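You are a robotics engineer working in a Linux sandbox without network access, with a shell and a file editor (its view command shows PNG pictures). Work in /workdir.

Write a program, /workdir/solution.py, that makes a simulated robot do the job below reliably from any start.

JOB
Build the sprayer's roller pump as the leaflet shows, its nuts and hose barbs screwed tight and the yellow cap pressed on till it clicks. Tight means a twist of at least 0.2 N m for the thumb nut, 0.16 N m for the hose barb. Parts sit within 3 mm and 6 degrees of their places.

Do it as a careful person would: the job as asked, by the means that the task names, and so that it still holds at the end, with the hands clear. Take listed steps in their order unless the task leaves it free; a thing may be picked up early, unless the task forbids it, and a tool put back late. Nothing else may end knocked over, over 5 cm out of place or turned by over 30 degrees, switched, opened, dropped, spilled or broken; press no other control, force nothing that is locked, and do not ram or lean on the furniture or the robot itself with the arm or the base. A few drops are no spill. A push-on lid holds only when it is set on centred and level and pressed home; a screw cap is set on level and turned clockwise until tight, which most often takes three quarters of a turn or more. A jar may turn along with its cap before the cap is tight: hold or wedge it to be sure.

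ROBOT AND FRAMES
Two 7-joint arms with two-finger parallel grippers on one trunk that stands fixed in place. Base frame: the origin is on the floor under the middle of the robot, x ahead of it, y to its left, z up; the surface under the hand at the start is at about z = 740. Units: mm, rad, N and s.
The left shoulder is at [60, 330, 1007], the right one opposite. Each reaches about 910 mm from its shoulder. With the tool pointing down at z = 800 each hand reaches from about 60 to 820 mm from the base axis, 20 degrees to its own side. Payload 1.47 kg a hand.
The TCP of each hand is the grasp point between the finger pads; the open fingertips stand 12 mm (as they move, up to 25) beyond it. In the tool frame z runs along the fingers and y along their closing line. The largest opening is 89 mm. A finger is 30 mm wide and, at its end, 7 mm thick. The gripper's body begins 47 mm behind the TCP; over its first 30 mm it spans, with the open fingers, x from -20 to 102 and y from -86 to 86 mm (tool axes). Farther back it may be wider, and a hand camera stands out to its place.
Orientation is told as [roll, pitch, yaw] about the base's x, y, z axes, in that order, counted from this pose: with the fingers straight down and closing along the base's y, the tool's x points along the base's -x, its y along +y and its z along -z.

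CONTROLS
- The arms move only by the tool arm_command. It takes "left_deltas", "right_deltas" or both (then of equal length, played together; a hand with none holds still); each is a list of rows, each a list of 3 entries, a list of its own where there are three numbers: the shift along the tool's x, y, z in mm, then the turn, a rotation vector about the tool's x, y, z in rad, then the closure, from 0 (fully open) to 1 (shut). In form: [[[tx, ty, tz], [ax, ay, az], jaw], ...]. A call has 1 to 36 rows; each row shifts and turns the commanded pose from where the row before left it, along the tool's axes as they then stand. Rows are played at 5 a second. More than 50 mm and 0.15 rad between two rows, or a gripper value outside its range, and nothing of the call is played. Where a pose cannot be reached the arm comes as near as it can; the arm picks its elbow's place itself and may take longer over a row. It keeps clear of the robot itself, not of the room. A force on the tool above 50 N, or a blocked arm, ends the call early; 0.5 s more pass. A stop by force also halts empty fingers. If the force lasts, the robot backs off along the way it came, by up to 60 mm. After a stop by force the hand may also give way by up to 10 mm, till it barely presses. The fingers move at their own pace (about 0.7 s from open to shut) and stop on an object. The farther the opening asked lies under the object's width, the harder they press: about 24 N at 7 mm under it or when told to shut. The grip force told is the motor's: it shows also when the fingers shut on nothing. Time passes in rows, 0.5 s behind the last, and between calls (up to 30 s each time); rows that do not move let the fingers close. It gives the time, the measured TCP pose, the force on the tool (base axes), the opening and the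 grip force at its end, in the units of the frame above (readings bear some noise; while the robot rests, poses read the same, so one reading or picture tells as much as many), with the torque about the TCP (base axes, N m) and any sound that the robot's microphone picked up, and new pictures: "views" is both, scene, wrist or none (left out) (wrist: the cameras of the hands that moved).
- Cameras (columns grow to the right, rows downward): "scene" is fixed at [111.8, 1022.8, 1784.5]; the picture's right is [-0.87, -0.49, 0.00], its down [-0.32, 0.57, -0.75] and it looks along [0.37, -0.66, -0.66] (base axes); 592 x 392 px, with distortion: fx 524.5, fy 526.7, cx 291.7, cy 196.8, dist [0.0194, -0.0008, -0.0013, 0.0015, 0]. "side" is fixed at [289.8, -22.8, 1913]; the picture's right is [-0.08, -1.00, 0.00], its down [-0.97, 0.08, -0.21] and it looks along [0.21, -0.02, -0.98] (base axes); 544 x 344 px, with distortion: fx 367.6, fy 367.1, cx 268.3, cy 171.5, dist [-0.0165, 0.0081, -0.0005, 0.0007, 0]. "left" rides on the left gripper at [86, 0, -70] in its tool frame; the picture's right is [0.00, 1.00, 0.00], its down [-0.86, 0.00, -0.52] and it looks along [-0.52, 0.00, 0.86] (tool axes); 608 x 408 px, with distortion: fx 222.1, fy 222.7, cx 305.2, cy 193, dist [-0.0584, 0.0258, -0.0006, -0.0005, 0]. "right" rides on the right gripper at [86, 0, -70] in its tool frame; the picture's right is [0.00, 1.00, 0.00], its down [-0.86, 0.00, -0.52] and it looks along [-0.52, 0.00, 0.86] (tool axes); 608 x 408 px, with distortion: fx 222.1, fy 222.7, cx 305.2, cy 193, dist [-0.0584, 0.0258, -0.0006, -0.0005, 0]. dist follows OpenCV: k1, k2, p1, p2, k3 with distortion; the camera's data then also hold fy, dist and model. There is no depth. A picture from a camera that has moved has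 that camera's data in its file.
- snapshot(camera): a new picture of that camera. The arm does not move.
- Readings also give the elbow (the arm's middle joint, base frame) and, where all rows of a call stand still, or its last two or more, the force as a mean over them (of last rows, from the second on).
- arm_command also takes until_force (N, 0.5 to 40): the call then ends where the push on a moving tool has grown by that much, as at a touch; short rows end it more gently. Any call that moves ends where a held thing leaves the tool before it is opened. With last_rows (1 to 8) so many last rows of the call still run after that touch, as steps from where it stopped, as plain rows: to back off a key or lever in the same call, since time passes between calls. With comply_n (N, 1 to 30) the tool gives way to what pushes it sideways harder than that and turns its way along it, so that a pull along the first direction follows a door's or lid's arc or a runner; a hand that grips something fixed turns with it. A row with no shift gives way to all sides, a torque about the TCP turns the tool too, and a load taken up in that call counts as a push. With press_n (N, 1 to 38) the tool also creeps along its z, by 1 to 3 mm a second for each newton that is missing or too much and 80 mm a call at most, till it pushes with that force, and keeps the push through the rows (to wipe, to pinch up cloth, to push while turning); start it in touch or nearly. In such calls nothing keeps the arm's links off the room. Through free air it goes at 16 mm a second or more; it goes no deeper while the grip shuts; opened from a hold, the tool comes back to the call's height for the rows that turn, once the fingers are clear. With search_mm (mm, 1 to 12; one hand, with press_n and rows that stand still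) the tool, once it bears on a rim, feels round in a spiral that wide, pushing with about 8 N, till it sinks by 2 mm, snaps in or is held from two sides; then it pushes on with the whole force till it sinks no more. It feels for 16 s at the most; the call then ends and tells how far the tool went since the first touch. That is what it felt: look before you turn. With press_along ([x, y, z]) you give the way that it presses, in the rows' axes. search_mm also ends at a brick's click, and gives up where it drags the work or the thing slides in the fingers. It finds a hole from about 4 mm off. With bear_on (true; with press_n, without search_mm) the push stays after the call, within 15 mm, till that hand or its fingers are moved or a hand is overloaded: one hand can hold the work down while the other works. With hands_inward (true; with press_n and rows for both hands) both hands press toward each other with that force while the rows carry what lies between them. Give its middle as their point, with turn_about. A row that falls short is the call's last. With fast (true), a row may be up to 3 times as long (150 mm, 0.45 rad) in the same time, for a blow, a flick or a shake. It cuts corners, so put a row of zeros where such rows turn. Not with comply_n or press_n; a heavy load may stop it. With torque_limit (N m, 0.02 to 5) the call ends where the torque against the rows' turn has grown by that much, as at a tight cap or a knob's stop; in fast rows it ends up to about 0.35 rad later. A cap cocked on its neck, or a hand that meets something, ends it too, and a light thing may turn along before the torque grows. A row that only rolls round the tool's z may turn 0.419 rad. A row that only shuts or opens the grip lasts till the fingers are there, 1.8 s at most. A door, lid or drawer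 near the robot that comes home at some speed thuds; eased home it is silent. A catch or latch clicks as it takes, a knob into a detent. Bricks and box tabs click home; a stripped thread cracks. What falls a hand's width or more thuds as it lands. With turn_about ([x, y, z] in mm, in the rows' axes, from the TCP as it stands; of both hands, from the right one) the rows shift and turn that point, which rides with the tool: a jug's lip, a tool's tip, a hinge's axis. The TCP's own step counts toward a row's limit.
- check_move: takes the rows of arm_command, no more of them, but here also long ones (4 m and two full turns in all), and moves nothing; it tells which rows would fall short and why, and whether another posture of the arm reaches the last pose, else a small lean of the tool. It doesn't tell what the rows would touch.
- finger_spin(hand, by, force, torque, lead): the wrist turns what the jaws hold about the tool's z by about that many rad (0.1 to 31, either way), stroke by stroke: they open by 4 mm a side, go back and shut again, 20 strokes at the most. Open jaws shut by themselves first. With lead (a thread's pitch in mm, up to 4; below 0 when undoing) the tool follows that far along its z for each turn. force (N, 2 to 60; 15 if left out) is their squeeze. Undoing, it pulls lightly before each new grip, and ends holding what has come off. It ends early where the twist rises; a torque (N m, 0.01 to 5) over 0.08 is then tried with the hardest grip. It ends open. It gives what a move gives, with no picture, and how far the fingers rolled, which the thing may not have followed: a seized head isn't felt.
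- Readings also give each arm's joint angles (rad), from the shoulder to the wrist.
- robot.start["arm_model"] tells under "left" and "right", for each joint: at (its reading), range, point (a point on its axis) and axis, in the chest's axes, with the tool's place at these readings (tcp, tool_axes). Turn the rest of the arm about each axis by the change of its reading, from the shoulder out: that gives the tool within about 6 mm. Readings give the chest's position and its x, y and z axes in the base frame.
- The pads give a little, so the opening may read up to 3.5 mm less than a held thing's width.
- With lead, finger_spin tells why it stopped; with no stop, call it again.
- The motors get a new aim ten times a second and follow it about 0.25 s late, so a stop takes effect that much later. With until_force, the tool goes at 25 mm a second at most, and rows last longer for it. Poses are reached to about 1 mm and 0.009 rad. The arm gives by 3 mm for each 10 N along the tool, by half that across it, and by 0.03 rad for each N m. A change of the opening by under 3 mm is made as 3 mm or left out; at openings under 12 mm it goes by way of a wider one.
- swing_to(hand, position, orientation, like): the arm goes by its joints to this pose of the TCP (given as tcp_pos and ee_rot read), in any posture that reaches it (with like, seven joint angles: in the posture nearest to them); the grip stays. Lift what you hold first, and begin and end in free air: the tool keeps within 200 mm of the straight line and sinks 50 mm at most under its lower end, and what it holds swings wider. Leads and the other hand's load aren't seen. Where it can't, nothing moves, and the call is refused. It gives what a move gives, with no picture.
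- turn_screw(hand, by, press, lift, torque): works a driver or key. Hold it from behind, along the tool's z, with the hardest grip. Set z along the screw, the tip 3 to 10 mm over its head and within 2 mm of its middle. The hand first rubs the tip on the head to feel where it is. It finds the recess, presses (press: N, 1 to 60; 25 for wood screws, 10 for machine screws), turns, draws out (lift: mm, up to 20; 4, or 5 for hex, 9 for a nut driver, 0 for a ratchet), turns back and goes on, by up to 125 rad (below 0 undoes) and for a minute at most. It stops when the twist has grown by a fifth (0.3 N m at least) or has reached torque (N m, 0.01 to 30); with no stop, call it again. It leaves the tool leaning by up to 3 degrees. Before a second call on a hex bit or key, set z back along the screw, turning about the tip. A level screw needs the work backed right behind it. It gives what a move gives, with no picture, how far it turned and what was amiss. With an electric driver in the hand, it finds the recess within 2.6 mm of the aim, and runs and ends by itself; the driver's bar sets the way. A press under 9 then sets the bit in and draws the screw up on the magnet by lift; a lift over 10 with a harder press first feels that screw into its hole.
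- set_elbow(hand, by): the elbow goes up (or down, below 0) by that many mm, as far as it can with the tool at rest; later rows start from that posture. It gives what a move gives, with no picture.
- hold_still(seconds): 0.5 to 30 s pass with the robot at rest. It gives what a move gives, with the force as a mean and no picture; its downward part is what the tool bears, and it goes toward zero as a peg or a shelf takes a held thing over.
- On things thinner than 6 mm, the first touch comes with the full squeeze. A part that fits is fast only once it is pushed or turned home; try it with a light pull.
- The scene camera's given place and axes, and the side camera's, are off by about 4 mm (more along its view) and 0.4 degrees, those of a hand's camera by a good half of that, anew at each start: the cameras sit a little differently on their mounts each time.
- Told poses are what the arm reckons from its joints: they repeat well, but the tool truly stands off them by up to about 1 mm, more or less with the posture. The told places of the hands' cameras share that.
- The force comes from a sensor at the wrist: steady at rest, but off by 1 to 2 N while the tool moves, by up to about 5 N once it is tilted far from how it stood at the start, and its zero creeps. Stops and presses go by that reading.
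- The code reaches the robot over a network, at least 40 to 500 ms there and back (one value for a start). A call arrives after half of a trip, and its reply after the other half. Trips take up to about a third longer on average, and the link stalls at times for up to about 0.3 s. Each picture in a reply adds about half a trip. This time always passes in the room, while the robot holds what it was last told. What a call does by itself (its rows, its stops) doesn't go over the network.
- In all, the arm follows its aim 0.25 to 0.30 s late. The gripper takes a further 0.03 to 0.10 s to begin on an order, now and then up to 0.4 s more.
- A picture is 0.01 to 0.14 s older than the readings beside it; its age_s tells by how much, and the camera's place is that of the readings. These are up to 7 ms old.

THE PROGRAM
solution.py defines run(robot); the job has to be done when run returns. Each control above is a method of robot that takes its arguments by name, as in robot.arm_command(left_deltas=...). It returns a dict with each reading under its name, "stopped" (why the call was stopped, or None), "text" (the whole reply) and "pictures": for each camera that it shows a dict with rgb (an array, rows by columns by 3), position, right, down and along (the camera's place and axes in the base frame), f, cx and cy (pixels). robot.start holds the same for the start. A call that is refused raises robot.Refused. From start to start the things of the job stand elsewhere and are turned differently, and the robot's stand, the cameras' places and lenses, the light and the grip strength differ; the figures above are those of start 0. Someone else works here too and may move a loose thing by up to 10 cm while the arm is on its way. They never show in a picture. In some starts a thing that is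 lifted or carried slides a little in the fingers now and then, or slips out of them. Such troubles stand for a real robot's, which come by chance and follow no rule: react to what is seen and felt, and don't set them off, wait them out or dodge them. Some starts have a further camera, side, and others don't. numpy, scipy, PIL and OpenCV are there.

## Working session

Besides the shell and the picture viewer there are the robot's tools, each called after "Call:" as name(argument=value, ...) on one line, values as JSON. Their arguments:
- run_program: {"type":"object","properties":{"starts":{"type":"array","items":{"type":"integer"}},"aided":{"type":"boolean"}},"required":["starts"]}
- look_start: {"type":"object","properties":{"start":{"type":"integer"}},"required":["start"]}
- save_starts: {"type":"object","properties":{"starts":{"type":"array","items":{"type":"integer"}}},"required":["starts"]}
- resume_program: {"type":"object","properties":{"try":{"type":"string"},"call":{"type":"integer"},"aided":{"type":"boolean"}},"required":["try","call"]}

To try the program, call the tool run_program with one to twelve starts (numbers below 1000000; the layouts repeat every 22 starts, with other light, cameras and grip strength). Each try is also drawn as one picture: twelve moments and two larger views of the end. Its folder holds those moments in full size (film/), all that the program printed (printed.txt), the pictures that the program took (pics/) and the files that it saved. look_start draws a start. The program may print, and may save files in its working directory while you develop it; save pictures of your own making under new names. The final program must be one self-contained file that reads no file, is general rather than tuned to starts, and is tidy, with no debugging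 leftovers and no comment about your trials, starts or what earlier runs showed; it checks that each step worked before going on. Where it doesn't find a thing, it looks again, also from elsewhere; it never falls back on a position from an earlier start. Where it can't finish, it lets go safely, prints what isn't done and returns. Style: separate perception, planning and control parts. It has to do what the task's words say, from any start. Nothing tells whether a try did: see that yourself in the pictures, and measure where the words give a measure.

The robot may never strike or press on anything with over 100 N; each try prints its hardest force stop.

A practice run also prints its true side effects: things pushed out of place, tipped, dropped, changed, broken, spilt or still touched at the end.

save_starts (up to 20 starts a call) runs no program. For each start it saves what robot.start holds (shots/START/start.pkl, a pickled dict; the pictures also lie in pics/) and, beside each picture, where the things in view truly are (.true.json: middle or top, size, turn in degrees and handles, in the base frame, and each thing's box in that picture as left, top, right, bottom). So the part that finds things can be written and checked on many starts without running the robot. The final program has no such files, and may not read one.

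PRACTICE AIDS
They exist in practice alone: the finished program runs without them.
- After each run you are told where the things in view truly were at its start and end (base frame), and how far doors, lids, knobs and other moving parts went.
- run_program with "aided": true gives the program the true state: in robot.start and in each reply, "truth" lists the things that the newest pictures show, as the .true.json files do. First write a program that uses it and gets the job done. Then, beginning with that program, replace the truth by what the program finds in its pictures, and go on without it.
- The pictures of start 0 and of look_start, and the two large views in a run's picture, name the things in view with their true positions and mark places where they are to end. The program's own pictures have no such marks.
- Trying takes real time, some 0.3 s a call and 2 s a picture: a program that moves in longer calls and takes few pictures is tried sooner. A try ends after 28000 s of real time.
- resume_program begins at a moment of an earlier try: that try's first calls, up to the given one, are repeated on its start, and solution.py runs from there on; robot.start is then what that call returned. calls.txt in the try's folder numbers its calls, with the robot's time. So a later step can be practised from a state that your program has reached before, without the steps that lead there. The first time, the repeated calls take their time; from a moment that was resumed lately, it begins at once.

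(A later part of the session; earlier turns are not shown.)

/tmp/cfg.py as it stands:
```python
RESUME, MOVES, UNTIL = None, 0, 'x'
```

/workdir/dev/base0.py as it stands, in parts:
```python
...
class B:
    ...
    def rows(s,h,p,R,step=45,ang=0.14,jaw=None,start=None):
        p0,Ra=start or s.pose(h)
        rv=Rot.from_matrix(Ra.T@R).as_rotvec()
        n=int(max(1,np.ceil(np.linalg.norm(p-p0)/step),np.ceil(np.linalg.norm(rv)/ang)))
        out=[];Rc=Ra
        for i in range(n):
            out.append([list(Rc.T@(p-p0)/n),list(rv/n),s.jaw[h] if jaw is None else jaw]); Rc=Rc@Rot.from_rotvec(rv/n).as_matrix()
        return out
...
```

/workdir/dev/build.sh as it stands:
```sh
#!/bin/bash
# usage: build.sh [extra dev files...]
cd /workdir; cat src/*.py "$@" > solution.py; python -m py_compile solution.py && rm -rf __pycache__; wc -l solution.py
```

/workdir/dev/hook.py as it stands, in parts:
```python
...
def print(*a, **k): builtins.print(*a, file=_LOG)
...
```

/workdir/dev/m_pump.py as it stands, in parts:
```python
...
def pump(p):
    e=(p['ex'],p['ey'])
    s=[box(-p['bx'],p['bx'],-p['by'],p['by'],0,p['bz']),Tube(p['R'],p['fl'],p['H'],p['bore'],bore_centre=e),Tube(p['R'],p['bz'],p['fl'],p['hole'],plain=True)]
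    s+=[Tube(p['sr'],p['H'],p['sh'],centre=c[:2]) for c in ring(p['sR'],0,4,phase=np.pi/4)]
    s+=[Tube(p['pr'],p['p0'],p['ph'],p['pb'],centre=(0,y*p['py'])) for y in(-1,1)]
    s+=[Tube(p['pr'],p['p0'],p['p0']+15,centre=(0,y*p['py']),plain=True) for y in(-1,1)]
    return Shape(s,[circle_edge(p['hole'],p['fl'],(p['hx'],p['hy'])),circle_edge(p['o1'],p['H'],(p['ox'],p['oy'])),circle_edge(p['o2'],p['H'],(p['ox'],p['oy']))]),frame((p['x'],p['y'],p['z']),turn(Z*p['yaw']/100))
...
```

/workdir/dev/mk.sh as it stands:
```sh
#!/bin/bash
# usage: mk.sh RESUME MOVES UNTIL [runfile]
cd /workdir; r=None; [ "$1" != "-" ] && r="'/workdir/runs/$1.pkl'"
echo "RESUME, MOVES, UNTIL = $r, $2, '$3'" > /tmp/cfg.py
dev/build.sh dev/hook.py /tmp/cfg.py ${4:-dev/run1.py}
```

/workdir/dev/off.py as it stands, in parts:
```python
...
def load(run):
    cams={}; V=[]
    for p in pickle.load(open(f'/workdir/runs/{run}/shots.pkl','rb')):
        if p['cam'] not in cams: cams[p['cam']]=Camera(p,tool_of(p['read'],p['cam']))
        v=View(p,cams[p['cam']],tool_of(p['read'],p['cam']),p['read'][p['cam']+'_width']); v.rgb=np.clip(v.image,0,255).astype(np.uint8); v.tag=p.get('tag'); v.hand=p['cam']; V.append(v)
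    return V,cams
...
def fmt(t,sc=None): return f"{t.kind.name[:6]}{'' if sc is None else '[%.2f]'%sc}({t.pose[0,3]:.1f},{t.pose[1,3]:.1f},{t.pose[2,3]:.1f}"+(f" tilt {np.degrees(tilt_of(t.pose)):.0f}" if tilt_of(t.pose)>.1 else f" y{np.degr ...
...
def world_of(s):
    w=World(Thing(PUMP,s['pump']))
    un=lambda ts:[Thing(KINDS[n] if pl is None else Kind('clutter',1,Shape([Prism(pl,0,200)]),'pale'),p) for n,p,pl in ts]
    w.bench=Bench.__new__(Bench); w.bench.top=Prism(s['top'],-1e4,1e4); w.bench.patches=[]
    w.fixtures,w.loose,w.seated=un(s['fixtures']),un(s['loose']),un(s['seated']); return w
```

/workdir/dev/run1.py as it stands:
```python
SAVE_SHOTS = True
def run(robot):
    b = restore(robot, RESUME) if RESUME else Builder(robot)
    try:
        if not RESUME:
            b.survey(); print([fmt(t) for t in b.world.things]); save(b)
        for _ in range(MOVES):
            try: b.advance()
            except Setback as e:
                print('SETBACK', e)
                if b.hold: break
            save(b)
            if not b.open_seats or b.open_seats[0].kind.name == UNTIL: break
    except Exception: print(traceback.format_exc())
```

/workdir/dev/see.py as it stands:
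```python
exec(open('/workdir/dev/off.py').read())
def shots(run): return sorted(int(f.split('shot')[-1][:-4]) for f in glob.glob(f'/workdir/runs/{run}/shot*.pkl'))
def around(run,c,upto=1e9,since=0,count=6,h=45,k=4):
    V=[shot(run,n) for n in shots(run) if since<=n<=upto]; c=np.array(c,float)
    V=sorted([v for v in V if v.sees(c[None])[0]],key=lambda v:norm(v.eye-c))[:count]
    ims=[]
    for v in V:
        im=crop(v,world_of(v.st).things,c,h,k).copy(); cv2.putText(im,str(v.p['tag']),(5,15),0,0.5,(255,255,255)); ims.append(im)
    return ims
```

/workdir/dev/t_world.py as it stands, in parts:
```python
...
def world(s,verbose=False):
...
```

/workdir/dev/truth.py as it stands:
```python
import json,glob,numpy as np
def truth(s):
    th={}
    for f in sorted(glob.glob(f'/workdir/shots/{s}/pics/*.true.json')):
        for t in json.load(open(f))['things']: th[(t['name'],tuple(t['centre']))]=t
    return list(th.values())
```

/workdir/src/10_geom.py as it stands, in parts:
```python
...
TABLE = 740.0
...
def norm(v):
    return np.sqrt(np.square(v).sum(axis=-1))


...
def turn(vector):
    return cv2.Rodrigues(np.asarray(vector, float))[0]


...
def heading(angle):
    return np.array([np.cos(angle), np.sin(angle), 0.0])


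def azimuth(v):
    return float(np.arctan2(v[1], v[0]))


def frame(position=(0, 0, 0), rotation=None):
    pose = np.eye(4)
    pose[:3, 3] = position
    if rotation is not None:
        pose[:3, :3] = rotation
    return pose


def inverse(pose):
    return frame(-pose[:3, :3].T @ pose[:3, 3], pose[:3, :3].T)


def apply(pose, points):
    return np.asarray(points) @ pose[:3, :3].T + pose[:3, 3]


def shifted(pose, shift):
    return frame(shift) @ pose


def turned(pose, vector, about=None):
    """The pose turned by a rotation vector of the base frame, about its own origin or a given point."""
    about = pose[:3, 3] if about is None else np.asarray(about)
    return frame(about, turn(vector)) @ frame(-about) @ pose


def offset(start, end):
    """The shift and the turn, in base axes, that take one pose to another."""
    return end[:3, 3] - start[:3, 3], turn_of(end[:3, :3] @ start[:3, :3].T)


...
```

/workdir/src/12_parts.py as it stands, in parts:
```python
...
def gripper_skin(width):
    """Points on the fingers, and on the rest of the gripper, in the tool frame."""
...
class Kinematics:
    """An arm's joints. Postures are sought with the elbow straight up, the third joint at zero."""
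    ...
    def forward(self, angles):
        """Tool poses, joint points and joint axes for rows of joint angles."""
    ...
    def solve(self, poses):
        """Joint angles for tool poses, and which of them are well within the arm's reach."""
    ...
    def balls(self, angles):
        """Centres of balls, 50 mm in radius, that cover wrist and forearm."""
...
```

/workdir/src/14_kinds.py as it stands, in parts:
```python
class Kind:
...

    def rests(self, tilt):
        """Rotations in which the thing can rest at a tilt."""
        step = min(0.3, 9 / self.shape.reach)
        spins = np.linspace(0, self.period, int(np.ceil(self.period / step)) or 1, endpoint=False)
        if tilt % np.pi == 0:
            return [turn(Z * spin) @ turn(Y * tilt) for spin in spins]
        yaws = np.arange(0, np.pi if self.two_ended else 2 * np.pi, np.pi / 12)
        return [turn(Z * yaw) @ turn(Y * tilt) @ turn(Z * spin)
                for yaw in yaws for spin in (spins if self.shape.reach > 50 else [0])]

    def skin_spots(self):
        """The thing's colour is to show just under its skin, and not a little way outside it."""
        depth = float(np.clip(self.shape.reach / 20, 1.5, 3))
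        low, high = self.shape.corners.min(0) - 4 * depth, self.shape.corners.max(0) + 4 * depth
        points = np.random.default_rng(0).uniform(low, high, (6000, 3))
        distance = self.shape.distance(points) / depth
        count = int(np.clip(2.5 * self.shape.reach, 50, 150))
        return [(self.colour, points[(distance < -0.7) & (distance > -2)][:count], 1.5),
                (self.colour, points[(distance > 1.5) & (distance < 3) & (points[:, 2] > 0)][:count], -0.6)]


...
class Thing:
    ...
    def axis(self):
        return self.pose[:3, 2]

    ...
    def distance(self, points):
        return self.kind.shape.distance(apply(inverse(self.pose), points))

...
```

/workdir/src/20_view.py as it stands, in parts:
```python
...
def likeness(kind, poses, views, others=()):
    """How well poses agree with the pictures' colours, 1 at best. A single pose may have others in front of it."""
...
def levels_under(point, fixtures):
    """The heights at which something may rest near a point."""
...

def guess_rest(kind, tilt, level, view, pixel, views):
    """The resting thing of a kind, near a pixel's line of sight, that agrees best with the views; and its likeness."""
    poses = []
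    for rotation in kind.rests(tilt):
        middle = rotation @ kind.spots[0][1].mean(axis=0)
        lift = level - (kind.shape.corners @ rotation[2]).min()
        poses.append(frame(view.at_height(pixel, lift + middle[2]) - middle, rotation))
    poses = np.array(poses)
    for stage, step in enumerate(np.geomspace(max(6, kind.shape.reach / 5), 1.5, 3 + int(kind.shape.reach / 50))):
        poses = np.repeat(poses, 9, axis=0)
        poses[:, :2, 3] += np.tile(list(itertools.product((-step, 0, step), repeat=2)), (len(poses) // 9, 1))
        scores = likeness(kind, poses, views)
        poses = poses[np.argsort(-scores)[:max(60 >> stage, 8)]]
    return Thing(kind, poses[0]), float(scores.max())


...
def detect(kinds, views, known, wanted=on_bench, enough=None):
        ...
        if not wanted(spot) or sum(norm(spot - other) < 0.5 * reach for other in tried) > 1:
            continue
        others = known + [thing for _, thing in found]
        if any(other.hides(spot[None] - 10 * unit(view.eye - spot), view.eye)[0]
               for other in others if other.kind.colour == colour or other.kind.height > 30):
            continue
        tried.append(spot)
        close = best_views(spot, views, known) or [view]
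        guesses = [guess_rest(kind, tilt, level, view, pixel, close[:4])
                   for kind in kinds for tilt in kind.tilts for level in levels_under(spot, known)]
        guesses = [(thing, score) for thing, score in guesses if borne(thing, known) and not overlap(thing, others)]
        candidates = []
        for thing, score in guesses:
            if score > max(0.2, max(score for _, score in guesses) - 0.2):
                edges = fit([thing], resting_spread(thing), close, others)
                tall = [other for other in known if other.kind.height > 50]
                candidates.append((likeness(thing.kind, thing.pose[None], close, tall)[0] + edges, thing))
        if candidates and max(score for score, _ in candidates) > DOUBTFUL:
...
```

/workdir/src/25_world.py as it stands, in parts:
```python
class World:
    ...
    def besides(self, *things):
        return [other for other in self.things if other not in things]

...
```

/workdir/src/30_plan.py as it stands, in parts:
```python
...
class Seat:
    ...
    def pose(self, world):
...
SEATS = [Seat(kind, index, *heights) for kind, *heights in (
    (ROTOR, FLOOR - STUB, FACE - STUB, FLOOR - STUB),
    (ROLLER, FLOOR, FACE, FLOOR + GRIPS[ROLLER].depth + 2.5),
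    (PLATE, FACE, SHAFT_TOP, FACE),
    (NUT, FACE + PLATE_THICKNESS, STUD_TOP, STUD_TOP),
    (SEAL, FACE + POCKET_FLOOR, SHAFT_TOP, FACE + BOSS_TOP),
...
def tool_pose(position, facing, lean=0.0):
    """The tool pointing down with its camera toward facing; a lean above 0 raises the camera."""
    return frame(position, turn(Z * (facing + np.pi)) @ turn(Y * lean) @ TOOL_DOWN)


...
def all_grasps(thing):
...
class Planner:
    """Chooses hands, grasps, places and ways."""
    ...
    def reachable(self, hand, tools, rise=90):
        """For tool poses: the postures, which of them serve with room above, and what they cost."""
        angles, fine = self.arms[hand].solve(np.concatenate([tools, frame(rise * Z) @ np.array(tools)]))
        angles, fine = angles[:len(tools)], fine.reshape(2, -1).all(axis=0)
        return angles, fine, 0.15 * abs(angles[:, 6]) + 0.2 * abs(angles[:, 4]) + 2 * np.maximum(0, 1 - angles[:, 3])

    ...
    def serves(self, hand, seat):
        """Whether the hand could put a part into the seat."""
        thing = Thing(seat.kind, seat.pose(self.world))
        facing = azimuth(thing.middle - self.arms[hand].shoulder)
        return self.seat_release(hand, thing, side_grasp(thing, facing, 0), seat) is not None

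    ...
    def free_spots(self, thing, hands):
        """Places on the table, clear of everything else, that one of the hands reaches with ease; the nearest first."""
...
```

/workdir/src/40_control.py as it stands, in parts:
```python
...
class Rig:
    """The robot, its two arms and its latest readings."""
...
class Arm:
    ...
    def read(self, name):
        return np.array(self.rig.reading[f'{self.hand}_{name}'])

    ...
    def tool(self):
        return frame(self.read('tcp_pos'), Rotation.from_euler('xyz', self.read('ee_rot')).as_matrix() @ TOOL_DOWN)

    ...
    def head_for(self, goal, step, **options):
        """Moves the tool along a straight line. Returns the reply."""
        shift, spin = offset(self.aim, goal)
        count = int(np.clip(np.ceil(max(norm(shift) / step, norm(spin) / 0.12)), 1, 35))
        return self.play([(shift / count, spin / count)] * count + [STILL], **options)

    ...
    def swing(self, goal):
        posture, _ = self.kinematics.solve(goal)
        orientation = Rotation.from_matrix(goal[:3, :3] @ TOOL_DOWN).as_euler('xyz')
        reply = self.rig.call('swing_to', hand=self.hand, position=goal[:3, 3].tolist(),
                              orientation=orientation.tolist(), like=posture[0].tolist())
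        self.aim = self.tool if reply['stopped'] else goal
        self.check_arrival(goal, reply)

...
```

View /tmp/a.png

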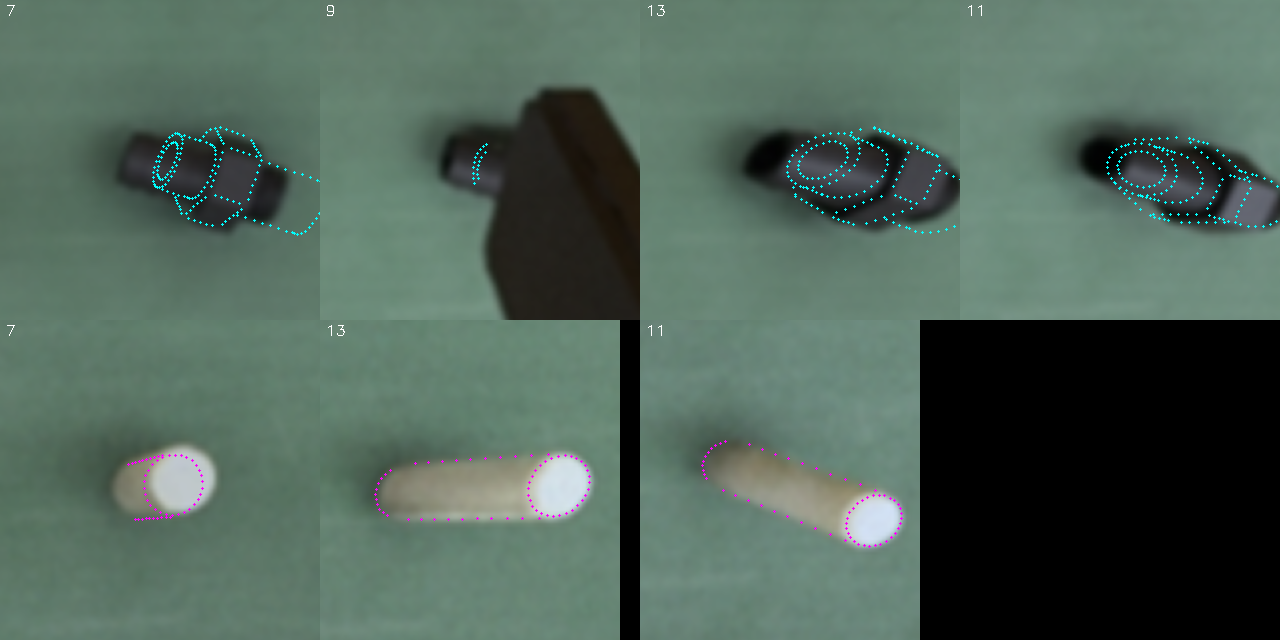

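```bash
cd /workdir; cat > dev/t_plan.py <<'EOF'
exec(open('/workdir/dev/off.py').read())
def get_world(s): return world_of(pickle.load(open(f'/workdir/dev/worlds/{s}.pkl','rb')))
def kins(s):
    S=pickle.load(open(f'/workdir/shots/{s}/start.pkl','rb')); ch=frame(S['chest position'],np.array(S['chest axes']).T)
    return {h:Kinematics(S['arm_model'][h],ch) for h in('left','right')}
def lean_of(T): return np.degrees(np.arcsin(T[2,0]))
def simulate(s,w,stop=False,K=None):
    P=Planner(w,K or kins(s)); free=list(SEATS); log=[]; t0=time.time(); n=0; hand='left'; worst=0
    while free:
        kind=free[0].kind; seats=[x for x in free if x.kind is kind]; plan=None
        ths=[t for t in w.loose if t.kind is kind]; t1=time.time()
        plan=P.plan(ths,seats,hand); hand=plan.hand if plan else hand; worst=max(worst,time.time()-t1)
        n+=1
        if not plan or n>45:
            if stop: return P,ths,seats
            log.append(f'\n   FAIL {[fmt(t) for t in ths]}\n'); free=[x for x in free if x.kind is not kind]; continue
        t=plan.thing; lean=lean_of(plan.grasp.tool)
        if not plan.seat or plan.cost>4 or abs(lean)>1: log.append(f"{t.kind.name[:3]}{plan.hand[0]}{'' if plan.seat else '>'}{'%.0f'%lean if abs(lean)>1 else ''}{'!' if plan.grasp.opening<plan.grasp.width+10 else ''}({plan.cost:.1f})")
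        t.pose=plan.release@inverse(plan.grasp.tool)@t.pose
        if t.kind.two_ended and t.axis[2]<-.9: t.pose=turned(t.pose,X*np.pi,t.middle)
        if plan.seat: t.pose=plan.seat.pose(w); w.loose.remove(t); w.seated.append(t); free.remove(plan.seat)
    print(s,'%.0fs(%.0f)'%(time.time()-t0,worst),n,' '.join(log),flush=True)
ALL=[s for s in range(22) if s!=20]
if __name__=='__main__':
    for s in eval(sys.argv[1]): simulate(s,get_world(s))
EOF
python - <<'EOF'
p='/workdir/src/20_view.py'; s=open(p).read()
s=s.replace('''def guess_rest(kind, tilt, level, view, pixel, views):
    """The resting thing of a kind, near a pixel's line of sight, that agrees best with the views; and its likeness."""
    poses = []
    for rotation in kind.rests(tilt):''','''def guess_rest(kind, rotations, level, view, pixel, views):
    """The resting thing of a kind, near a pixel's line of sight, that agrees best with the views; and its likeness."""
    poses = []
    for rotation in rotations:''')
s=s.replace('''        guesses = [guess_rest(kind, tilt, level, view, pixel, close[:4])
                   for kind in kinds for tilt in kind.tilts for level in levels_under(spot, known)]''','''        guesses = [guess_rest(kind, rotations, level, view, pixel, close[:4])
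                   for kind in kinds for rotations in kind.rests() for level in levels_under(spot, known)]''')
open(p,'w').write(s)
p='/workdir/src/14_kinds.py'; s=open(p).read()
a=s.index('    def rests(self'); b=s.index('    def skin_spots')
s=s[:a]+'''    def rests(self):
        """Lists of rotations in which the thing can rest: one for each tilt and, if it leans, each half circle."""
        step = min(0.3, 9 / self.shape.reach)
        spins = np.linspace(0, self.period, int(np.ceil(self.period / step)) or 1, endpoint=False)
        for tilt in self.tilts:
            if tilt % np.pi == 0:
                yield [turn(Z * spin) @ turn(Y * tilt) for spin in spins]
                continue
            for yaws in np.split(np.arange(24) * np.pi / 12, 2)[self.two_ended:]:
                yield [turn(Z * yaw) @ turn(Y * tilt) @ turn(Z * spin)
                       for yaw in yaws for spin in (spins if self.shape.reach > 50 else [0])]

'''+s[b:]
open(p,'w').write(s)
EOF
export OMP_NUM_THREADS=1; (python dev/surv.py "ALL[0::2]" > /tmp/o1 2>&1 & python dev/surv.py "ALL[1::2]" > /tmp/o2 2>&1; wait); cat /tmp/o1 /tmp/o2 | sort -n | sed 's/unused.*\] \[/[/' | cut -c1-260
```

```text
0 11s {} low: ['hose b[1.22](691.0,-51.4,756.5 tilt 98)'] []
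1 12s {} low: ['rotor[1.28](726.2,122.9,740.2 y-8.1)', 'end pl[1.27](613.5,466.7,740.0 y-24.0)', 'bearin[1.28](721.1,323.7,738.8)', 'hose b[1.24](615.2,-406.0,756.4 tilt 96)'] []
2 9s {} low: ['roller[1.30](815.7,-198.1,740.2)'] []
3 12s {} low: ['block[1.23](422.1,213.7,739.9 y-11.0)', 'hose b[1.28](551.6,-342.9,756.2 tilt 97)'] []
4 11s {} low: ['end pl[1.29](521.3,393.2,739.5 y34.9)', 'roller[1.27](451.2,-65.4,739.7)'] []
5 13s {} low: [] []
6 9s {} low: ['bearin[1.27](910.6,454.9,739.3)', 'hose b[1.28](706.9,220.2,756.6 tilt 98)'] []
7 9s {} low: ['bearin[1.26](445.6,260.8,739.4)'] []
8 10s {} low: ['bearin[1.23](808.5,578.2,739.8)'] []
9 10s {} low: ['bearin[1.23](780.1,387.7,739.8)', 'hose b[1.24](514.0,108.0,757.0 tilt 98)'] ['roller true [ 668. -237.  762.] got roller(665.7,-234.5,739.7)', 'roller true [ 612. -376.  762.] got roller(609.8,-371.9,739.9)']
10 10s {} low: [] []
11 10s {} low: ['bearin[1.19](843.2,402.0,740.4)', 'hose b[1.23](669.1,-270.5,756.5 tilt 98)', 'hose b[1.20](716.4,129.2,755.2 tilt 95)'] []
12 15s {} low: ['end pl[1.28](710.8,579.6,740.1 y-20.1)', 'hose b[1.27](654.2,-37.3,757.7 tilt 98)'] []
13 14s {} low: ['end pl[1.13](625.0,543.6,740.3 y-21.7)'] []
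14 10s {} low: ['roller[1.24](386.6,66.6,739.5)', 'bearin[1.26](658.7,483.8,740.0)'] []
15 9s {} low: ['rotor[1.16](539.6,-96.9,747.8 y-21.2)', 'hose b[1.29](759.7,38.1,756.2 tilt 98)'] []
16 22s {} low: ['end pl[1.25](623.2,559.4,739.9 y43.2)', 'hose b[1.20](684.3,87.0,756.6 tilt 98)', 'seal[0.92](939.2,-530.1,739.9)'] ['seal true [725. 176. 744.] got seal(939.2,-530.1,739.9)']
17 19s {} low: ['end pl[1.29](612.6,602.8,740.5 y11.7)', 'roller[1.13](445.6,134.2,739.8)'] []
18 12s {} low: ['hose b[1.21](695.9,67.0,756.0 tilt 97)'] []
19 10s {} low: ['roller[1.26](510.2,-21.1,739.7)', 'roller[1.17](521.0,80.6,739.8)'] []
21 8s {} low: [] []
```

```bash
cd /workdir; export OMP_NUM_THREADS=1; (python dev/t_plan.py "ALL[0::2]" > /tmp/o1 2>&1 & python dev/t_plan.py "ALL[1::2]" > /tmp/o2 2>&1; wait); cat /tmp/o1 /tmp/o2
```

```text
0 11s(1) 26 rotl>12(6.2) rolr>12(6.1) roll>12(5.9) rolr>-25(7.1) thur>24(6.4) hosr>15(6.4) hosl>-34(6.9) 
   FAIL ['hose b(691.0,-51.4,756.5 tilt 98)']

2 11s(1) 28 rolr>12(6.3) rolr>12(5.8) rolr>12(6.1) rolr>24(7.1) thul>12(6.6) hosr>-30(6.8) hosr>(5.3) hosr>-34(7.7) capl>12(5.3)
4 8s(1) 23 
   FAIL ['roller(757.3,-175.1,739.6)']
 
   FAIL ['thumb (762.8,-431.0,740.3)', 'thumb (773.1,38.6,740.2)']
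 seal>24(6.6) beal>12(5.2) hosr>-30(7.0) hosr>29(9.1) hosr>-34(10.9)
6 11s(1) 30 roll>12(5.8) rolr>12(6.2) rolr>(5.3) rolr>(5.4) rolr>12(6.3) thur>(5.1) thur>12(6.0) thur>(5.5) thur>(5.2) seal>24(6.0) 
   FAIL ['bearin(910.6,454.9,739.3)']
 hosl>-34(6.7) 
   FAIL ['hose b(706.9,220.2,756.6 tilt 98)']

8 11s(1) 29 rolr>42(8.1) rolr>12(6.0) rolr>(5.2) thul>12(6.4) thur>(5.1) thur>24(7.1) beal>33(7.0) hosr>-34(6.9) hosr>15(6.5) hosl>-34(7.6)
10 13s(2) 25 rotl25(1.9) rolr>24(7.0) roll>24(6.8) rolr>12(6.4) thur>(5.7) 
   FAIL ['seal(891.2,259.0,740.0)']
 hosr>(5.1) hosr>-34(7.1) 
   FAIL ['hose b(713.0,-25.6,756.5 tilt 97)']

12 10s(1) 26 rotl-25(1.8) rolr>12(5.6) rolr>12(5.7) thur>(5.3) thul>12(5.8) hosr>-34(7.4) hosr>15(6.0) hosr>-34(7.5)
14 9s(1) 26 rolr>12(5.9) thur>12(6.1) thur>(5.4) hosr>-34(7.0) hosr>14(8.0) hosl>-34(8.8) capr>24(7.3)
16 13s(1) 23 roll>12(6.0) roll>12(5.8) 
   FAIL ['seal(939.2,-530.1,739.9)']
 hosl>(4.9) hosr>-34(6.8) 
   FAIL ['hose b(684.3,87.0,756.6 tilt 98)']

18 14s(1) 25 rolr>24(6.4) roll>12(5.7) thur>12(6.0) hosr>(4.9) hosl>-34(11.2) 
   FAIL ['hose b(695.9,67.0,756.0 tilt 97)']
 capl>42(7.8)
21 12s(1) 28 rotl>12(6.1) rolr>12(5.4) rolr>24(6.1) thur>24(6.1) thul>12(6.0) sear>12(5.7) hosr>-34(6.4) hosr>(5.2) hosr>-34(7.2)
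1 8s(1) 24 rotl>12(6.3) rolr>(5.7) thur>24(7.0) hosr>-30(7.1) hosr>-30(7.6)
3 10s(1) 23 rotl-25(1.6) rolr>42(8.4) rolr>12(6.1) hosl>-34(6.8) hosr>-34(7.0)
5 11s(1) 25 rotl>-7(5.7) roll>12(5.7) thur>12(5.5) thur>24(7.2) hosr>-30(6.9) hosr>-34(7.5)
7 8s(1) 20 rolr>12(5.9) thur>12(5.4) 
   FAIL ['hose b(760.9,16.9,756.2 tilt 97)', 'hose b(848.4,-381.6,756.6 tilt 97)']

9 14s(1) 26 roll>12(5.8) rolr>12(5.5) roll>12(5.9) thur>(5.7) beal>12(5.2) hosr>-34(8.8) hosl>-34(7.2)
11 16s(2) 26 rolr>24(7.1) rolr>12(5.8) rolr>12(6.0) thur>12(6.1) beal>33(7.0) hosr>(5.2) hosr>-34(7.0) 
   FAIL ['hose b(716.4,129.2,755.2 tilt 95)']

13 9s(1) 24 rolr>(5.6) thur>(5.2) thur>12(5.7) hosl>40(10.0) hosr>-34(6.9) 
   FAIL ['hose b(773.7,117.3,756.1 tilt 97)']

15 9s(1) 24 rolr>12(5.6) rolr>12(5.3) thur>24(6.1) hosr>14(8.0) hosr>-34(6.9) 
   FAIL ['hose b(759.7,38.1,756.2 tilt 98)']

17 10s(1) 26 rolr>12(6.2) rolr>12(5.8) rolr>24(6.8) roll>12(5.8) thul>12(5.8) hosr>-34(7.4) hosl>-34(7.6)
19 11s(1) 25 roll>24(6.7) 
   FAIL ['thumb (765.7,-225.4,740.1)']
 seal>24(6.2) hosr>15(5.7) hosr>-34(7.1) hosr>15(6.0) hosl>-34(6.8)
```

```bash
cd /workdir; cat > dev/diag.py <<'EOF'
__name__='x'
exec(open('/workdir/dev/t_plan.py').read())
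def limit(tool,opening,obst,balls):
    fingers,rest=(apply(tool,p) for p in gripper_skin(round(opening))); out=[(rest[:,2].min()-TABLE-6,'table/rest'),(balls[:,2].min()-TABLE-70,'table/balls')]
    for o in obst:
        for name,p,g in (('fing',fingers,1),('rest',rest,5),('balls',balls,60)):
            d=o.distance(p); out.append((d.min()-g,f'{o.kind.name[:5]}/{name}'+(str(apply(inverse(tool),p[d.argmin()]).round()) if name=='rest' else str(d.argmin()) if name=='balls' else '')))
    return min(out)
def diag(P,t,n=3):
    print('  ',fmt(t),'axis az %.0f'%np.degrees(azimuth(t.axis)))
    G=all_grasps(t)
    for h in P.arms:
        ang,fine,_=P.reachable(h,[g.tool for g in G]); rows=[]
        for g,a,f in zip(G,ang,fine):
            if f: rows.append((*limit(g.tool,g.width+7,P.world.besides(t),P.arms[h].balls(a)[0]),'face %.0f lean %.0f w%.0f'%(np.degrees(azimuth(g.tool[:3,0])),lean_of(g.tool),g.width)))
        rows.sort(reverse=True)
        print('     ',h,'dist %.0f'%norm((t.middle-P.arms[h].shoulder)[:2]),f'{fine.sum()}/{len(G)}',[f'{r:.1f} {a} {b}' for r,a,b in rows[:n]])
if sys.argv[1:]:
  for s in eval(sys.argv[1]):
    r=simulate(s,get_world(s),True)
    if r:
        print(s)
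        for t in r[1]: diag(r[0],t)
EOF
export OMP_NUM_THREADS=1; (python dev/diag.py "[0,4,6,10,18]" > /tmp/o1 2>&1 & python dev/diag.py "[7,11,13,15,19]" > /tmp/o2 2>&1; wait); cat /tmp/o1 /tmp/o2
```

```text
0
   hose b(691.0,-51.4,756.5 tilt 98) axis az -22
      left dist 763 1/18 ['-17.9 rotor/rest[113.  15. -86.] face 158 lean -25 w19']
      right dist 708 7/18 ['-3.0 pump /fing face 68 lean 40 w53', '-5.1 thumb/rest[-59.  11. -92.] face -22 lean 15 w19', '-5.5 end p/rest[ 12. -75. -53.] face 68 lean 29 w53']
4
   roller(757.3,-175.1,739.6) axis az -111
      left dist 861 3/120 ['11.9 pump /rest[-59. -19. -84.] face -15 lean 42 w19', '10.1 pump /rest[-59.  -4. -84.] face -30 lean 42 w19', '7.4 pump /rest[ -59.  -19. -100.] face -45 lean 42 w19']
      right dist 714 41/120 ['36.8 pump /fing face 60 lean 42 w19', '35.8 pump /fing face -60 lean 24 w19', '35.4 pump /fing face 60 lean 33 w19']
6
   bearin(910.6,454.9,739.3) axis az 146
      left dist 860 2/120 ['-1.7 leafl/rest[-12.  76. -56.] face -0 lean 42 w35', '-13.1 leafl/rest[-12.  77. -56.] face 15 lean 42 w35']
      right dist 1158 0/120 []
10
   seal(891.2,259.0,740.0) axis az -54
      left dist 834 6/120 ['-5.6 leafl/rest[ 12.  71. -51.] face -30 lean 42 w35', '-20.8 leafl/rest[ 12.  71. -51.] face -15 lean 42 w35', '-28.8 leafl/rest[ 12.  76. -56.] face -15 lean 33 w35']
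      right dist 1019 0/120 []
18
   hose b(695.9,67.0,756.0 tilt 97) axis az -52
      left dist 710 5/18 ['-7.5 thumb/rest[-24. -38. -85.] face 38 lean 14 w53', '-10.3 pump /rest[-12.  59. -44.] face -52 lean 15 w19', '-12.1 pump /rest[ 12. -60. -44.] face 128 lean -25 w19']
      right dist 753 2/18 ['-7.5 thumb/rest[-24. -38. -85.] face 38 lean 14 w53', '-14.3 pump /rest[-24. -30. -55.] face 38 lean 29 w53']
7
   hose b(760.9,16.9,756.2 tilt 97) axis az 135
      left dist 744 8/18 ['-7.8 end p/rest[-12.  72. -55.] face -45 lean 15 w19', '-9.0 pump /rest[ 12. -66. -50.] face 135 lean -25 w19', '-9.2 thumb/rest[ -59.  -19. -115.] face 45 lean 29 w53']
      right dist 774 2/18 ['-9.2 thumb/rest[ -59.  -19. -115.] face 45 lean 29 w53', '-15.6 pump /rest[-24. -55. -62.] face 45 lean 40 w53']
   hose b(848.4,-381.6,756.6 tilt 97) axis az 34
      left dist 1068 0/18 []
      right dist 811 0/18 []
11
   hose b(716.4,129.2,755.2 tilt 95) axis az -123
      left dist 680 14/20 ['-8.9 pump /rest[-24.  38. -47.] face -33 lean 0 w53', '-8.9 pump /rest[ 30. -30. -47.] face 147 lean 0 w53', '-14.4 pump /rest[-12. -46. -33.] face 57 lean -25 w19']
      right dist 777 6/20 ['-16.7 pump /rest[ 12.  27. -29.] face -123 lean -30 w19', '-16.7 pump /rest[-12.  40. -28.] face -123 lean -25 w19', '-17.1 pump /rest[ 12. -37. -31.] face 57 lean 30 w19']
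13
   hose b(773.7,117.3,756.1 tilt 97) axis az -164
      left dist 723 9/18 ['-0.1 thumb/rest[-59.  19. -92.] face 16 lean 15 w19', '-5.7 end p/rest[ 12.  81. -59.] face -74 lean 40 w53', '-5.8 end p/rest[ -4.  81. -59.] face -74 lean 29 w53']
      right dist 818 5/18 ['-7.7 end p/rest[-59. -19. -92.] face 16 lean 30 w19', '-14.1 rotor/rest[ 96.  15. -79.] face -164 lean -30 w19', '-14.2 pump /rest[ 78. -15. -63.] face -164 lean -25 w19']
15
   hose b(759.7,38.1,756.2 tilt 98) axis az -79
      left dist 773 2/18 ['-7.1 end p/rest[-59. -19. -92.] face 11 lean 29 w53', '-17.1 pump /rest[-59.   4. -84.] face 11 lean 40 w53']
      right dist 784 2/18 ['-7.1 end p/rest[-59. -19. -92.] face 11 lean 29 w53', '-17.1 pump /rest[-59.   4. -84.] face 11 lean 40 w53']
19
   thumb (765.7,-225.4,740.1) axis az 15
      left dist 898 0/120 []
      right dist 714 41/120 ['45.0 table/rest face 75 lean 12 w25', '44.6 leafl/rest[ 30.  55. -47.] face 90 lean 12 w25', '43.3 leafl/rest[113.  15. -63.] face 60 lean 12 w25']
```

```bash
cd /workdir; python - <<'EOF'
import sys; sys.argv=['x']
exec(open('/workdir/dev/diag.py').read())
K=kins(0)['left']; print(K.limits.T)
T,P,A=K.forward(np.zeros((1,7))); print(P[0]-K.shoulder,A[0],T[0,:3,3]-K.shoulder)
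for lean in (0,12,24,33,42,50,58,66):
    row=[]
    for lb in (0.72,0.6,0.5,0.4,0.3):
        K.LEAST_BEND=lb
        d=np.arange(600,1000,5); a,f=K.solve([tool_pose(K.shoulder*[1,1,0]+[x,0,775],0,np.radians(lean)) for x in d]); row.append(d[f].max())
    print(lean,row,a[f][-1])
for s in (4,19):
    P,ths,seats=simulate(s,get_world(s),True); t=ths[0]
    print({h:[P.serves(h,x) for x in seats] for h in P.arms}, P.world.pump.pose[:3,3])
    sp,c=P.free_spots(t,['left']); print(sp[:12,:2].tolist(), norm((sp-P.arms['right'].shoulder)[:30,:2]))
EOF
```

```text
[[-3.05 -2.02 -3.05 -0.05 -3.05 -1.66 -3.05]
 [ 3.05  2.06  3.05  3.16  3.05  3.11  3.05]]
[[   0.      0.      0.  ]
 [   0.      0.      0.  ]
 [   0.01    0.04  293.01]
 [  52.51    0.02  293.05]
 [ -24.98   -0.01  635.6 ]
 [ -24.98   -0.01  635.6 ]
 [-100.91    0.05  732.65]] [[ 0.  0. -1.]
 [ 0.  1.  0.]
 [-0. -0. -1.]
 [ 0.  1. -0.]
 [ 0. -0. -1.]
 [ 0.  1. -0.]
 [ 0.  0. -1.]] [-100.9     0.04  882.45]
0 [np.int64(715), np.int64(720), np.int64(720), np.int64(720), np.int64(725)] [-0.    1.37  0.    0.4  -0.    1.37  0.  ]
12 [np.int64(765), np.int64(770), np.int64(770), np.int64(770), np.int64(775)] [-0.    1.4   0.    0.4  -0.    1.13  0.  ]
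24 [np.int64(805), np.int64(810), np.int64(815), np.int64(815), np.int64(815)] [-0.    1.35  0.    0.58 -0.    0.79  0.  ]
33 [np.int64(835), np.int64(840), np.int64(840), np.int64(840), np.int64(840)] [-0.    1.38  0.    0.61 -0.    0.57  0.  ]
42 [np.int64(850), np.int64(855), np.int64(860), np.int64(860), np.int64(860)] [-0.    1.45  0.    0.59 -0.    0.37  0.  ]Traceback (most recent call last):
  File "<stdin>", line 9, in <module>
    return umr_maximum(a, axis, None, out, keepdims, initial, where)
ValueError: zero-size array to reduction operation maximum which has no identity
```

```bash
cd /workdir; cat > dev/x5.py <<'EOF'
def run(robot):
    rig=Rig(robot); arm=rig.arms['left']; K=arm.kinematics; b=np.radians(30); out=heading(b)
    for lean,z,d0,df in ((0,880,660,0),(42,820,800,0),(55,820,820,0),(55,820,780,-30),(50,820,760,-45)):
        try:
            T=tool_pose(K.shoulder*[1,1,0]+out*d0+z*Z,b+np.radians(df),np.radians(lean)); print('--',lean,z,df,K.solve(T))
            arm.swing(T); print(arm.read('joint angles'))
            for k in range(8):
                g=shifted(arm.aim,10*out); r=arm.head_for(g,10); s,t=offset(g,arm.tool)
                print('   d',d0+10*k+10,'err',s,np.degrees(t),arm.read('joint angles'),'mine',K.solve(g)[0][0,3].round(2))
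                if norm(s)>6: break
            arm.aim=arm.tool; arm.head_for(shifted(arm.aim,-80*out),20)
        except Setback as e: print('SETBACK',e)
EOF
dev/mk.sh - 0 x dev/x5.py
```

```text
1691 solution.py
```

Call:
run_program(starts=[14])

```text
start 14: the program ran to its end; ended at 67 s after 48 calls; force stops 0; side effects: none; picture: runs/017_start14/film.png
truly, at the start (base frame, mm): slotted rotor middle [673.0, 306.0, 795.0], turned 170.0 degrees; pump roller middle [388.0, 67.0, 762.0], turned 9.0 degrees; pump roller middle [569.0, -323.0, 762.0], turned 39.0 degrees; pump roller middle [656.0, -93.0, 762.0], turned 19.0 degrees; pump roller middle [754.0, -125.0, 762.0], turned 69.0 degrees; pump roller middle [706.0, -195.0, 762.0], turned 68.0 degrees; pump roller middle [405.0, 140.0, 762.0], turned 134.0 degrees; pump roller middle [478.0, -102.0, 762.0], turned -87.0 degrees; pump roller middle [585.0, -226.0, 766.0], turned -90.0 degrees; end plate middle [514.0, 474.0, 752.0], turned -110.0 degrees; shaft seal middle [466.0, 232.0, 744.0], turned -42.0 degrees; pump bearing middle [659.0, 484.0, 745.0], turned -122.0 degrees; thumb nut middle [687.0, -316.0, 751.0], turned 84.0 degrees; thumb nut middle [632.0, -351.0, 751.0], turned -77.0 degrees; thumb nut middle [446.0, 28.0, 751.0], turned -118.0 degrees; thumb nut middle [786.0, -237.0, 751.0], turned -80.0 degrees
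truly, at the end (base frame, mm): slotted rotor middle [673.0, 306.0, 795.0], turned 170.0 degrees; pump roller middle [388.0, 67.0, 762.0], turned 9.0 degrees; pump roller middle [569.0, -323.0, 762.0], turned 39.0 degrees; pump roller middle [656.0, -93.0, 762.0], turned 19.0 degrees; pump roller middle [754.0, -125.0, 762.0], turned 69.0 degrees; pump roller middle [706.0, -195.0, 762.0], turned 68.0 degrees; pump roller middle [405.0, 140.0, 762.0], turned 134.0 degrees; pump roller middle [478.0, -102.0, 762.0], turned -87.0 degrees; pump roller middle [585.0, -226.0, 766.0], turned -90.0 degrees; end plate middle [514.0, 474.0, 752.0], turned -110.0 degrees; shaft seal middle [466.0, 232.0, 744.0], turned -42.0 degrees; pump bearing middle [659.0, 484.0, 745.0], turned -122.0 degrees; thumb nut middle [687.0, -316.0, 751.0], turned 84.0 degrees; thumb nut middle [632.0, -351.0, 751.0], turned -77.0 degrees; thumb nut middle [446.0, 28.0, 751.0], turned -118.0 degrees; thumb nut middle [786.0, -237.0, 751.0], turned -80.0 degrees
```

```bash
cd /workdir; grep -v "^[0-9]* l arm_c.* w 88.[0-9] *$" runs/017_start14/log.txt | cut -c1-330
```

```text
-- 0 880 0 (array([[-0.52,  0.75,  0.  ,  1.21,  0.  ,  1.18, -0.  ]]), array([ True]))
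1 l swing   t4 [631.2 660.6 879.8] F [ 0.1  0.2 -0.2] w 88.7  
[-0.52  0.75 -0.01  1.21  0.01  1.18 -0.  ]
   d 670 err [-0.07  0.42  0.  ] [0.   0.   0.06] [-0.52  0.8  -0.01  1.13  0.01  1.21 -0.  ] mine 1.13
   d 680 err [ 0.07  0.02 -0.1 ] [0.   0.   0.06] [-0.52  0.85 -0.01  1.04  0.01  1.25 -0.  ] mine 1.05
   d 690 err [-0.49  0.32  0.3 ] [0.   0.   0.06] [-0.52  0.91 -0.01  0.94  0.01  1.29 -0.  ] mine 0.94
   d 700 err [-0.65  0.02 -0.2 ] [0.   0.   0.06] [-0.52  0.98 -0.01  0.81  0.01  1.35 -0.  ] mine 0.81
   d 710 err [-0.01  0.02  0.1 ] [0.   0.   0.06] [-0.52  1.09 -0.01  0.61  0.01  1.44 -0.  ] mine 0.62
7 l arm_c 3  t11 [678.1 686.9 880. ] F [ 0.2 -0.3 -0.3] w 88.7 {'left hand out of reach, approached as far as the arm can': 'row 2 (row 2: the arm is stretched; short by 6.0 mm and 0.0 rad)'} 
   d 720 err [-5.57 -2.88  0.  ] [0.   0.   0.06] [-0.52  1.22 -0.01  0.39  0.01  1.54  0.  ] mine 0.57
-- 42 820 0 (array([[-0.52,  0.98,  0.  ,  1.33,  0.  ,  0.1 , -0.  ]]), array([False]))
9 l swing   t15 [752.7 729.6 819.9] F [ 0.3 -0.1 -0.8] w 88.7  
[-0.52  0.98 -0.01  1.33  0.03  0.09 -0.02]
   d 810 err [-0.11  0.32 -0.4 ] [ 0.06 -0.1   0.11] [-0.52  1.02 -0.01  1.25  0.03  0.13 -0.02] mine 1.26
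   d 820 err [-0.67 -0.38 -0.1 ] [ 0.06 -0.1   0.11] [-0.52  1.06 -0.01  1.18  0.03  0.16 -0.02] mine 1.18
   d 830 err [-0.43 -0.28  0.2 ] [ 0.06 -0.1   0.11] [-0.52  1.1  -0.01  1.1   0.03  0.21 -0.02] mine 1.09
   d 840 err [-0.49 -0.28  0.1 ] [ 0.06 -0.1   0.11] [-0.52  1.16 -0.01  1.    0.03  0.25 -0.01] mine 0.99
   d 850 err [-0.25 -0.38  0.7 ] [ 0.06 -0.1   0.11] [-0.51  1.22 -0.02  0.89  0.03  0.3  -0.01] mine 0.88
   d 860 err [-0.31 -0.28  0.5 ] [ 0.06 -0.1   0.11] [-0.52  1.3  -0.02  0.73  0.02  0.38 -0.01] mine 0.72
   d 870 err [-1.97 -1.38  0.3 ] [ 0.06 -0.1   0.11] [-0.52  1.43 -0.02  0.49  0.02  0.49 -0.  ] mine 0.46
17 l arm_c 3  t25 [811.6 763.3 820.5] F [ 0.1 -0.3 -0.6] w 88.7 {'left hand out of reach, approached as far as the arm can': 'row 1 (row 1: the arm is stretched; short by 7.0 mm and 0.0 rad)'} 
   d 880 err [-10.63  -6.48   0.5 ] [ 0.06 -0.1   0.11] [-0.52  1.43 -0.02  0.49  0.02  0.49 -0.  ] mine 0.24
-- 55 820 0 (array([[-0.52,  1.09,  0.  ,  1.3 , -0.  , -0.21,  0.  ]]), array([False]))
19 l swing   t28 [770.  740.3 820.1] F [ 0.  -0.1 -0.8] w 88.7  
[-0.53  1.09  0.01  1.3   0.03 -0.21 -0.03]
   d 830 err [-0.03 -0.08 -0.1 ] [ 0.   -0.   -0.11] [-0.52  1.12  0.01  1.23  0.03 -0.17 -0.03] mine 1.23
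   d 840 err [-0.19 -0.38 -0.1 ] [ 0.   -0.   -0.11] [-0.52  1.16  0.    1.15  0.03 -0.13 -0.03] mine 1.15
   d 850 err [-0.05  0.42  0.4 ] [ 0.06  0.03 -0.02] [-0.52  1.21  0.    1.06  0.03 -0.09 -0.03] mine 1.07
   d 860 err [-0.01  0.22  0.4 ] [ 0.   -0.   -0.11] [-0.52  1.26 -0.    0.96  0.03 -0.04 -0.03] mine 0.96
   d 870 err [-0.07 -0.28 -0.1 ] [ 0.06  0.03 -0.02] [-0.52  1.32 -0.01  0.84  0.03  0.02 -0.02] mine 0.84
   d 880 err [-0.13  0.02  0.1 ] [ 0.06  0.03 -0.02] [-0.52  1.42 -0.01  0.67  0.03  0.1  -0.02] mine 0.67
26 l arm_c 3  t36 [826.7 772.4 819.8] F [ 0.  -0.5 -1.1] w 88.7 {'left hand out of reach, approached as far as the arm can': 'row 2 (row 2: the arm is stretched; short by 5.0 mm and 0.0 rad)'} 
   d 890 err [-4.19 -2.38 -0.2 ] [ 0.06  0.03 -0.08] [-0.52  1.52 -0.01  0.47  0.03  0.19 -0.01] mine 0.38
27 l arm_c 3  t38 [827.  772.4 820.1] F [ 0.  -0.3 -0.9] w 88.7 {'left hand out of reach, approached as far as the arm can': 'row 1 (row 1: the arm is stretched; short by 5.0 mm and 0.0 rad)'} 
   d 900 err [-12.55  -7.38   0.1 ] [ 0.06  0.03 -0.02] [-0.52  1.53 -0.01  0.46  0.02  0.2  -0.01] mine 0.32
-- 55 820 -30 (array([[-0.58,  0.94,  0.  ,  1.32,  1.54,  0.46, -1.9 ]]), array([ True]))
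29 l swing   t42 [735.9 719.6 820.6] F [ 0.2 -0.3 -0.7] w 88.7  
[-0.59  0.94  0.02  1.32  1.53  0.45 -1.9 ]
   d 790 err [ 0.11 -0.28 -0.6 ] [0.2  0.22 0.08] [-0.58  0.98  0.01  1.26  1.49  0.46 -1.85] mine 1.26
   d 800 err [-0.25 -0.08  0.3 ] [0.23 0.22 0.01] [-0.57  1.01 -0.01  1.2   1.46  0.47 -1.8 ] mine 1.2
   d 810 err [-0.21 -0.18  0.3 ] [0.23 0.22 0.01] [-0.56  1.05 -0.03  1.13  1.42  0.48 -1.75] mine 1.13
   d 820 err [-0.07 -0.58 -0.1 ] [0.23 0.22 0.01] [-0.55  1.09 -0.04  1.06  1.39  0.49 -1.69] mine 1.06
   d 830 err [-0.53 -0.18  0.7 ] [0.23 0.22 0.01] [-0.55  1.14 -0.06  0.99  1.36  0.51 -1.64] mine 0.99
   d 840 err [-0.99 -0.58  0.4 ] [0.23 0.22 0.01] [-0.54  1.19 -0.09  0.9   1.32  0.52 -1.57] mine 0.9
   d 850 err [-0.15 -0.38  0.  ] [0.23 0.22 0.01] [-0.54  1.26 -0.11  0.78  1.28  0.55 -1.49] mine 0.79
   d 860 err [-0.41 -0.08  1.  ] [-0.16 -0.    0.09] [-0.54  1.35 -0.14  0.64  1.23  0.58 -1.4 ] mine 0.64
-- 50 820 -45 (array([[-0.65,  0.94,  0.  ,  1.28,  1.21,  0.7 , -1.81]]), array([ True]))
39 l swing   t55 [718.6 709.6 819.9] F [-0.1 -0.1 -0.6] w 88.7  
[-0.66  0.94  0.02  1.29  1.2   0.69 -1.81]
   d 770 err [-0.07 -0.18 -0.2 ] [ 0.09 -0.1   0.03] [-0.65  0.97  0.01  1.23  1.18  0.7  -1.77] mine 1.22
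   d 780 err [ 0.17 -0.38  0.  ] [ 0.09 -0.1   0.03] [-0.65  1.01  0.    1.16  1.16  0.72 -1.74] mine 1.15
   d 790 err [-0.39 -0.78  0.2 ] [ 0.09 -0.1   0.03] [-0.64  1.06 -0.01  1.09  1.14  0.73 -1.7 ] mine 1.08
   d 800 err [-0.25 -0.58 -0.2 ] [ 0.09 -0.1   0.03] [-0.64  1.1  -0.02  1.    1.11  0.75 -1.66] mine 0.99
   d 810 err [ 0.19 -0.78  1.  ] [ 0.16 -0.12  0.  ] [-0.64  1.16 -0.03  0.91  1.09  0.78 -1.61] mine 0.9
   d 820 err [ 0.33 -0.58  0.  ] [ 0.15 -0.    0.07] [-0.63  1.23 -0.04  0.79  1.06  0.81 -1.55] mine 0.78
   d 830 err [-0.03 -0.88  0.4 ] [ 0.19 -0.01  0.12] [-0.63  1.32 -0.06  0.63  1.02  0.84 -1.48] mine 0.61
47 l arm_c 3  t66 [783.8 746.2 819.9] F [ 0.1 -0.2 -0.6] w 88.7 {'left hand out of reach, approached as far as the arm can': 'row 2 (row 2: the arm is stretched; short by 4.0 mm and 0.0 rad)'} 
   d 840 err [-3.79 -3.58 -0.1 ] [0.05 0.2  0.13] [-0.65  1.46 -0.06  0.39  0.95  0.91 -1.37] mine 0.21
```

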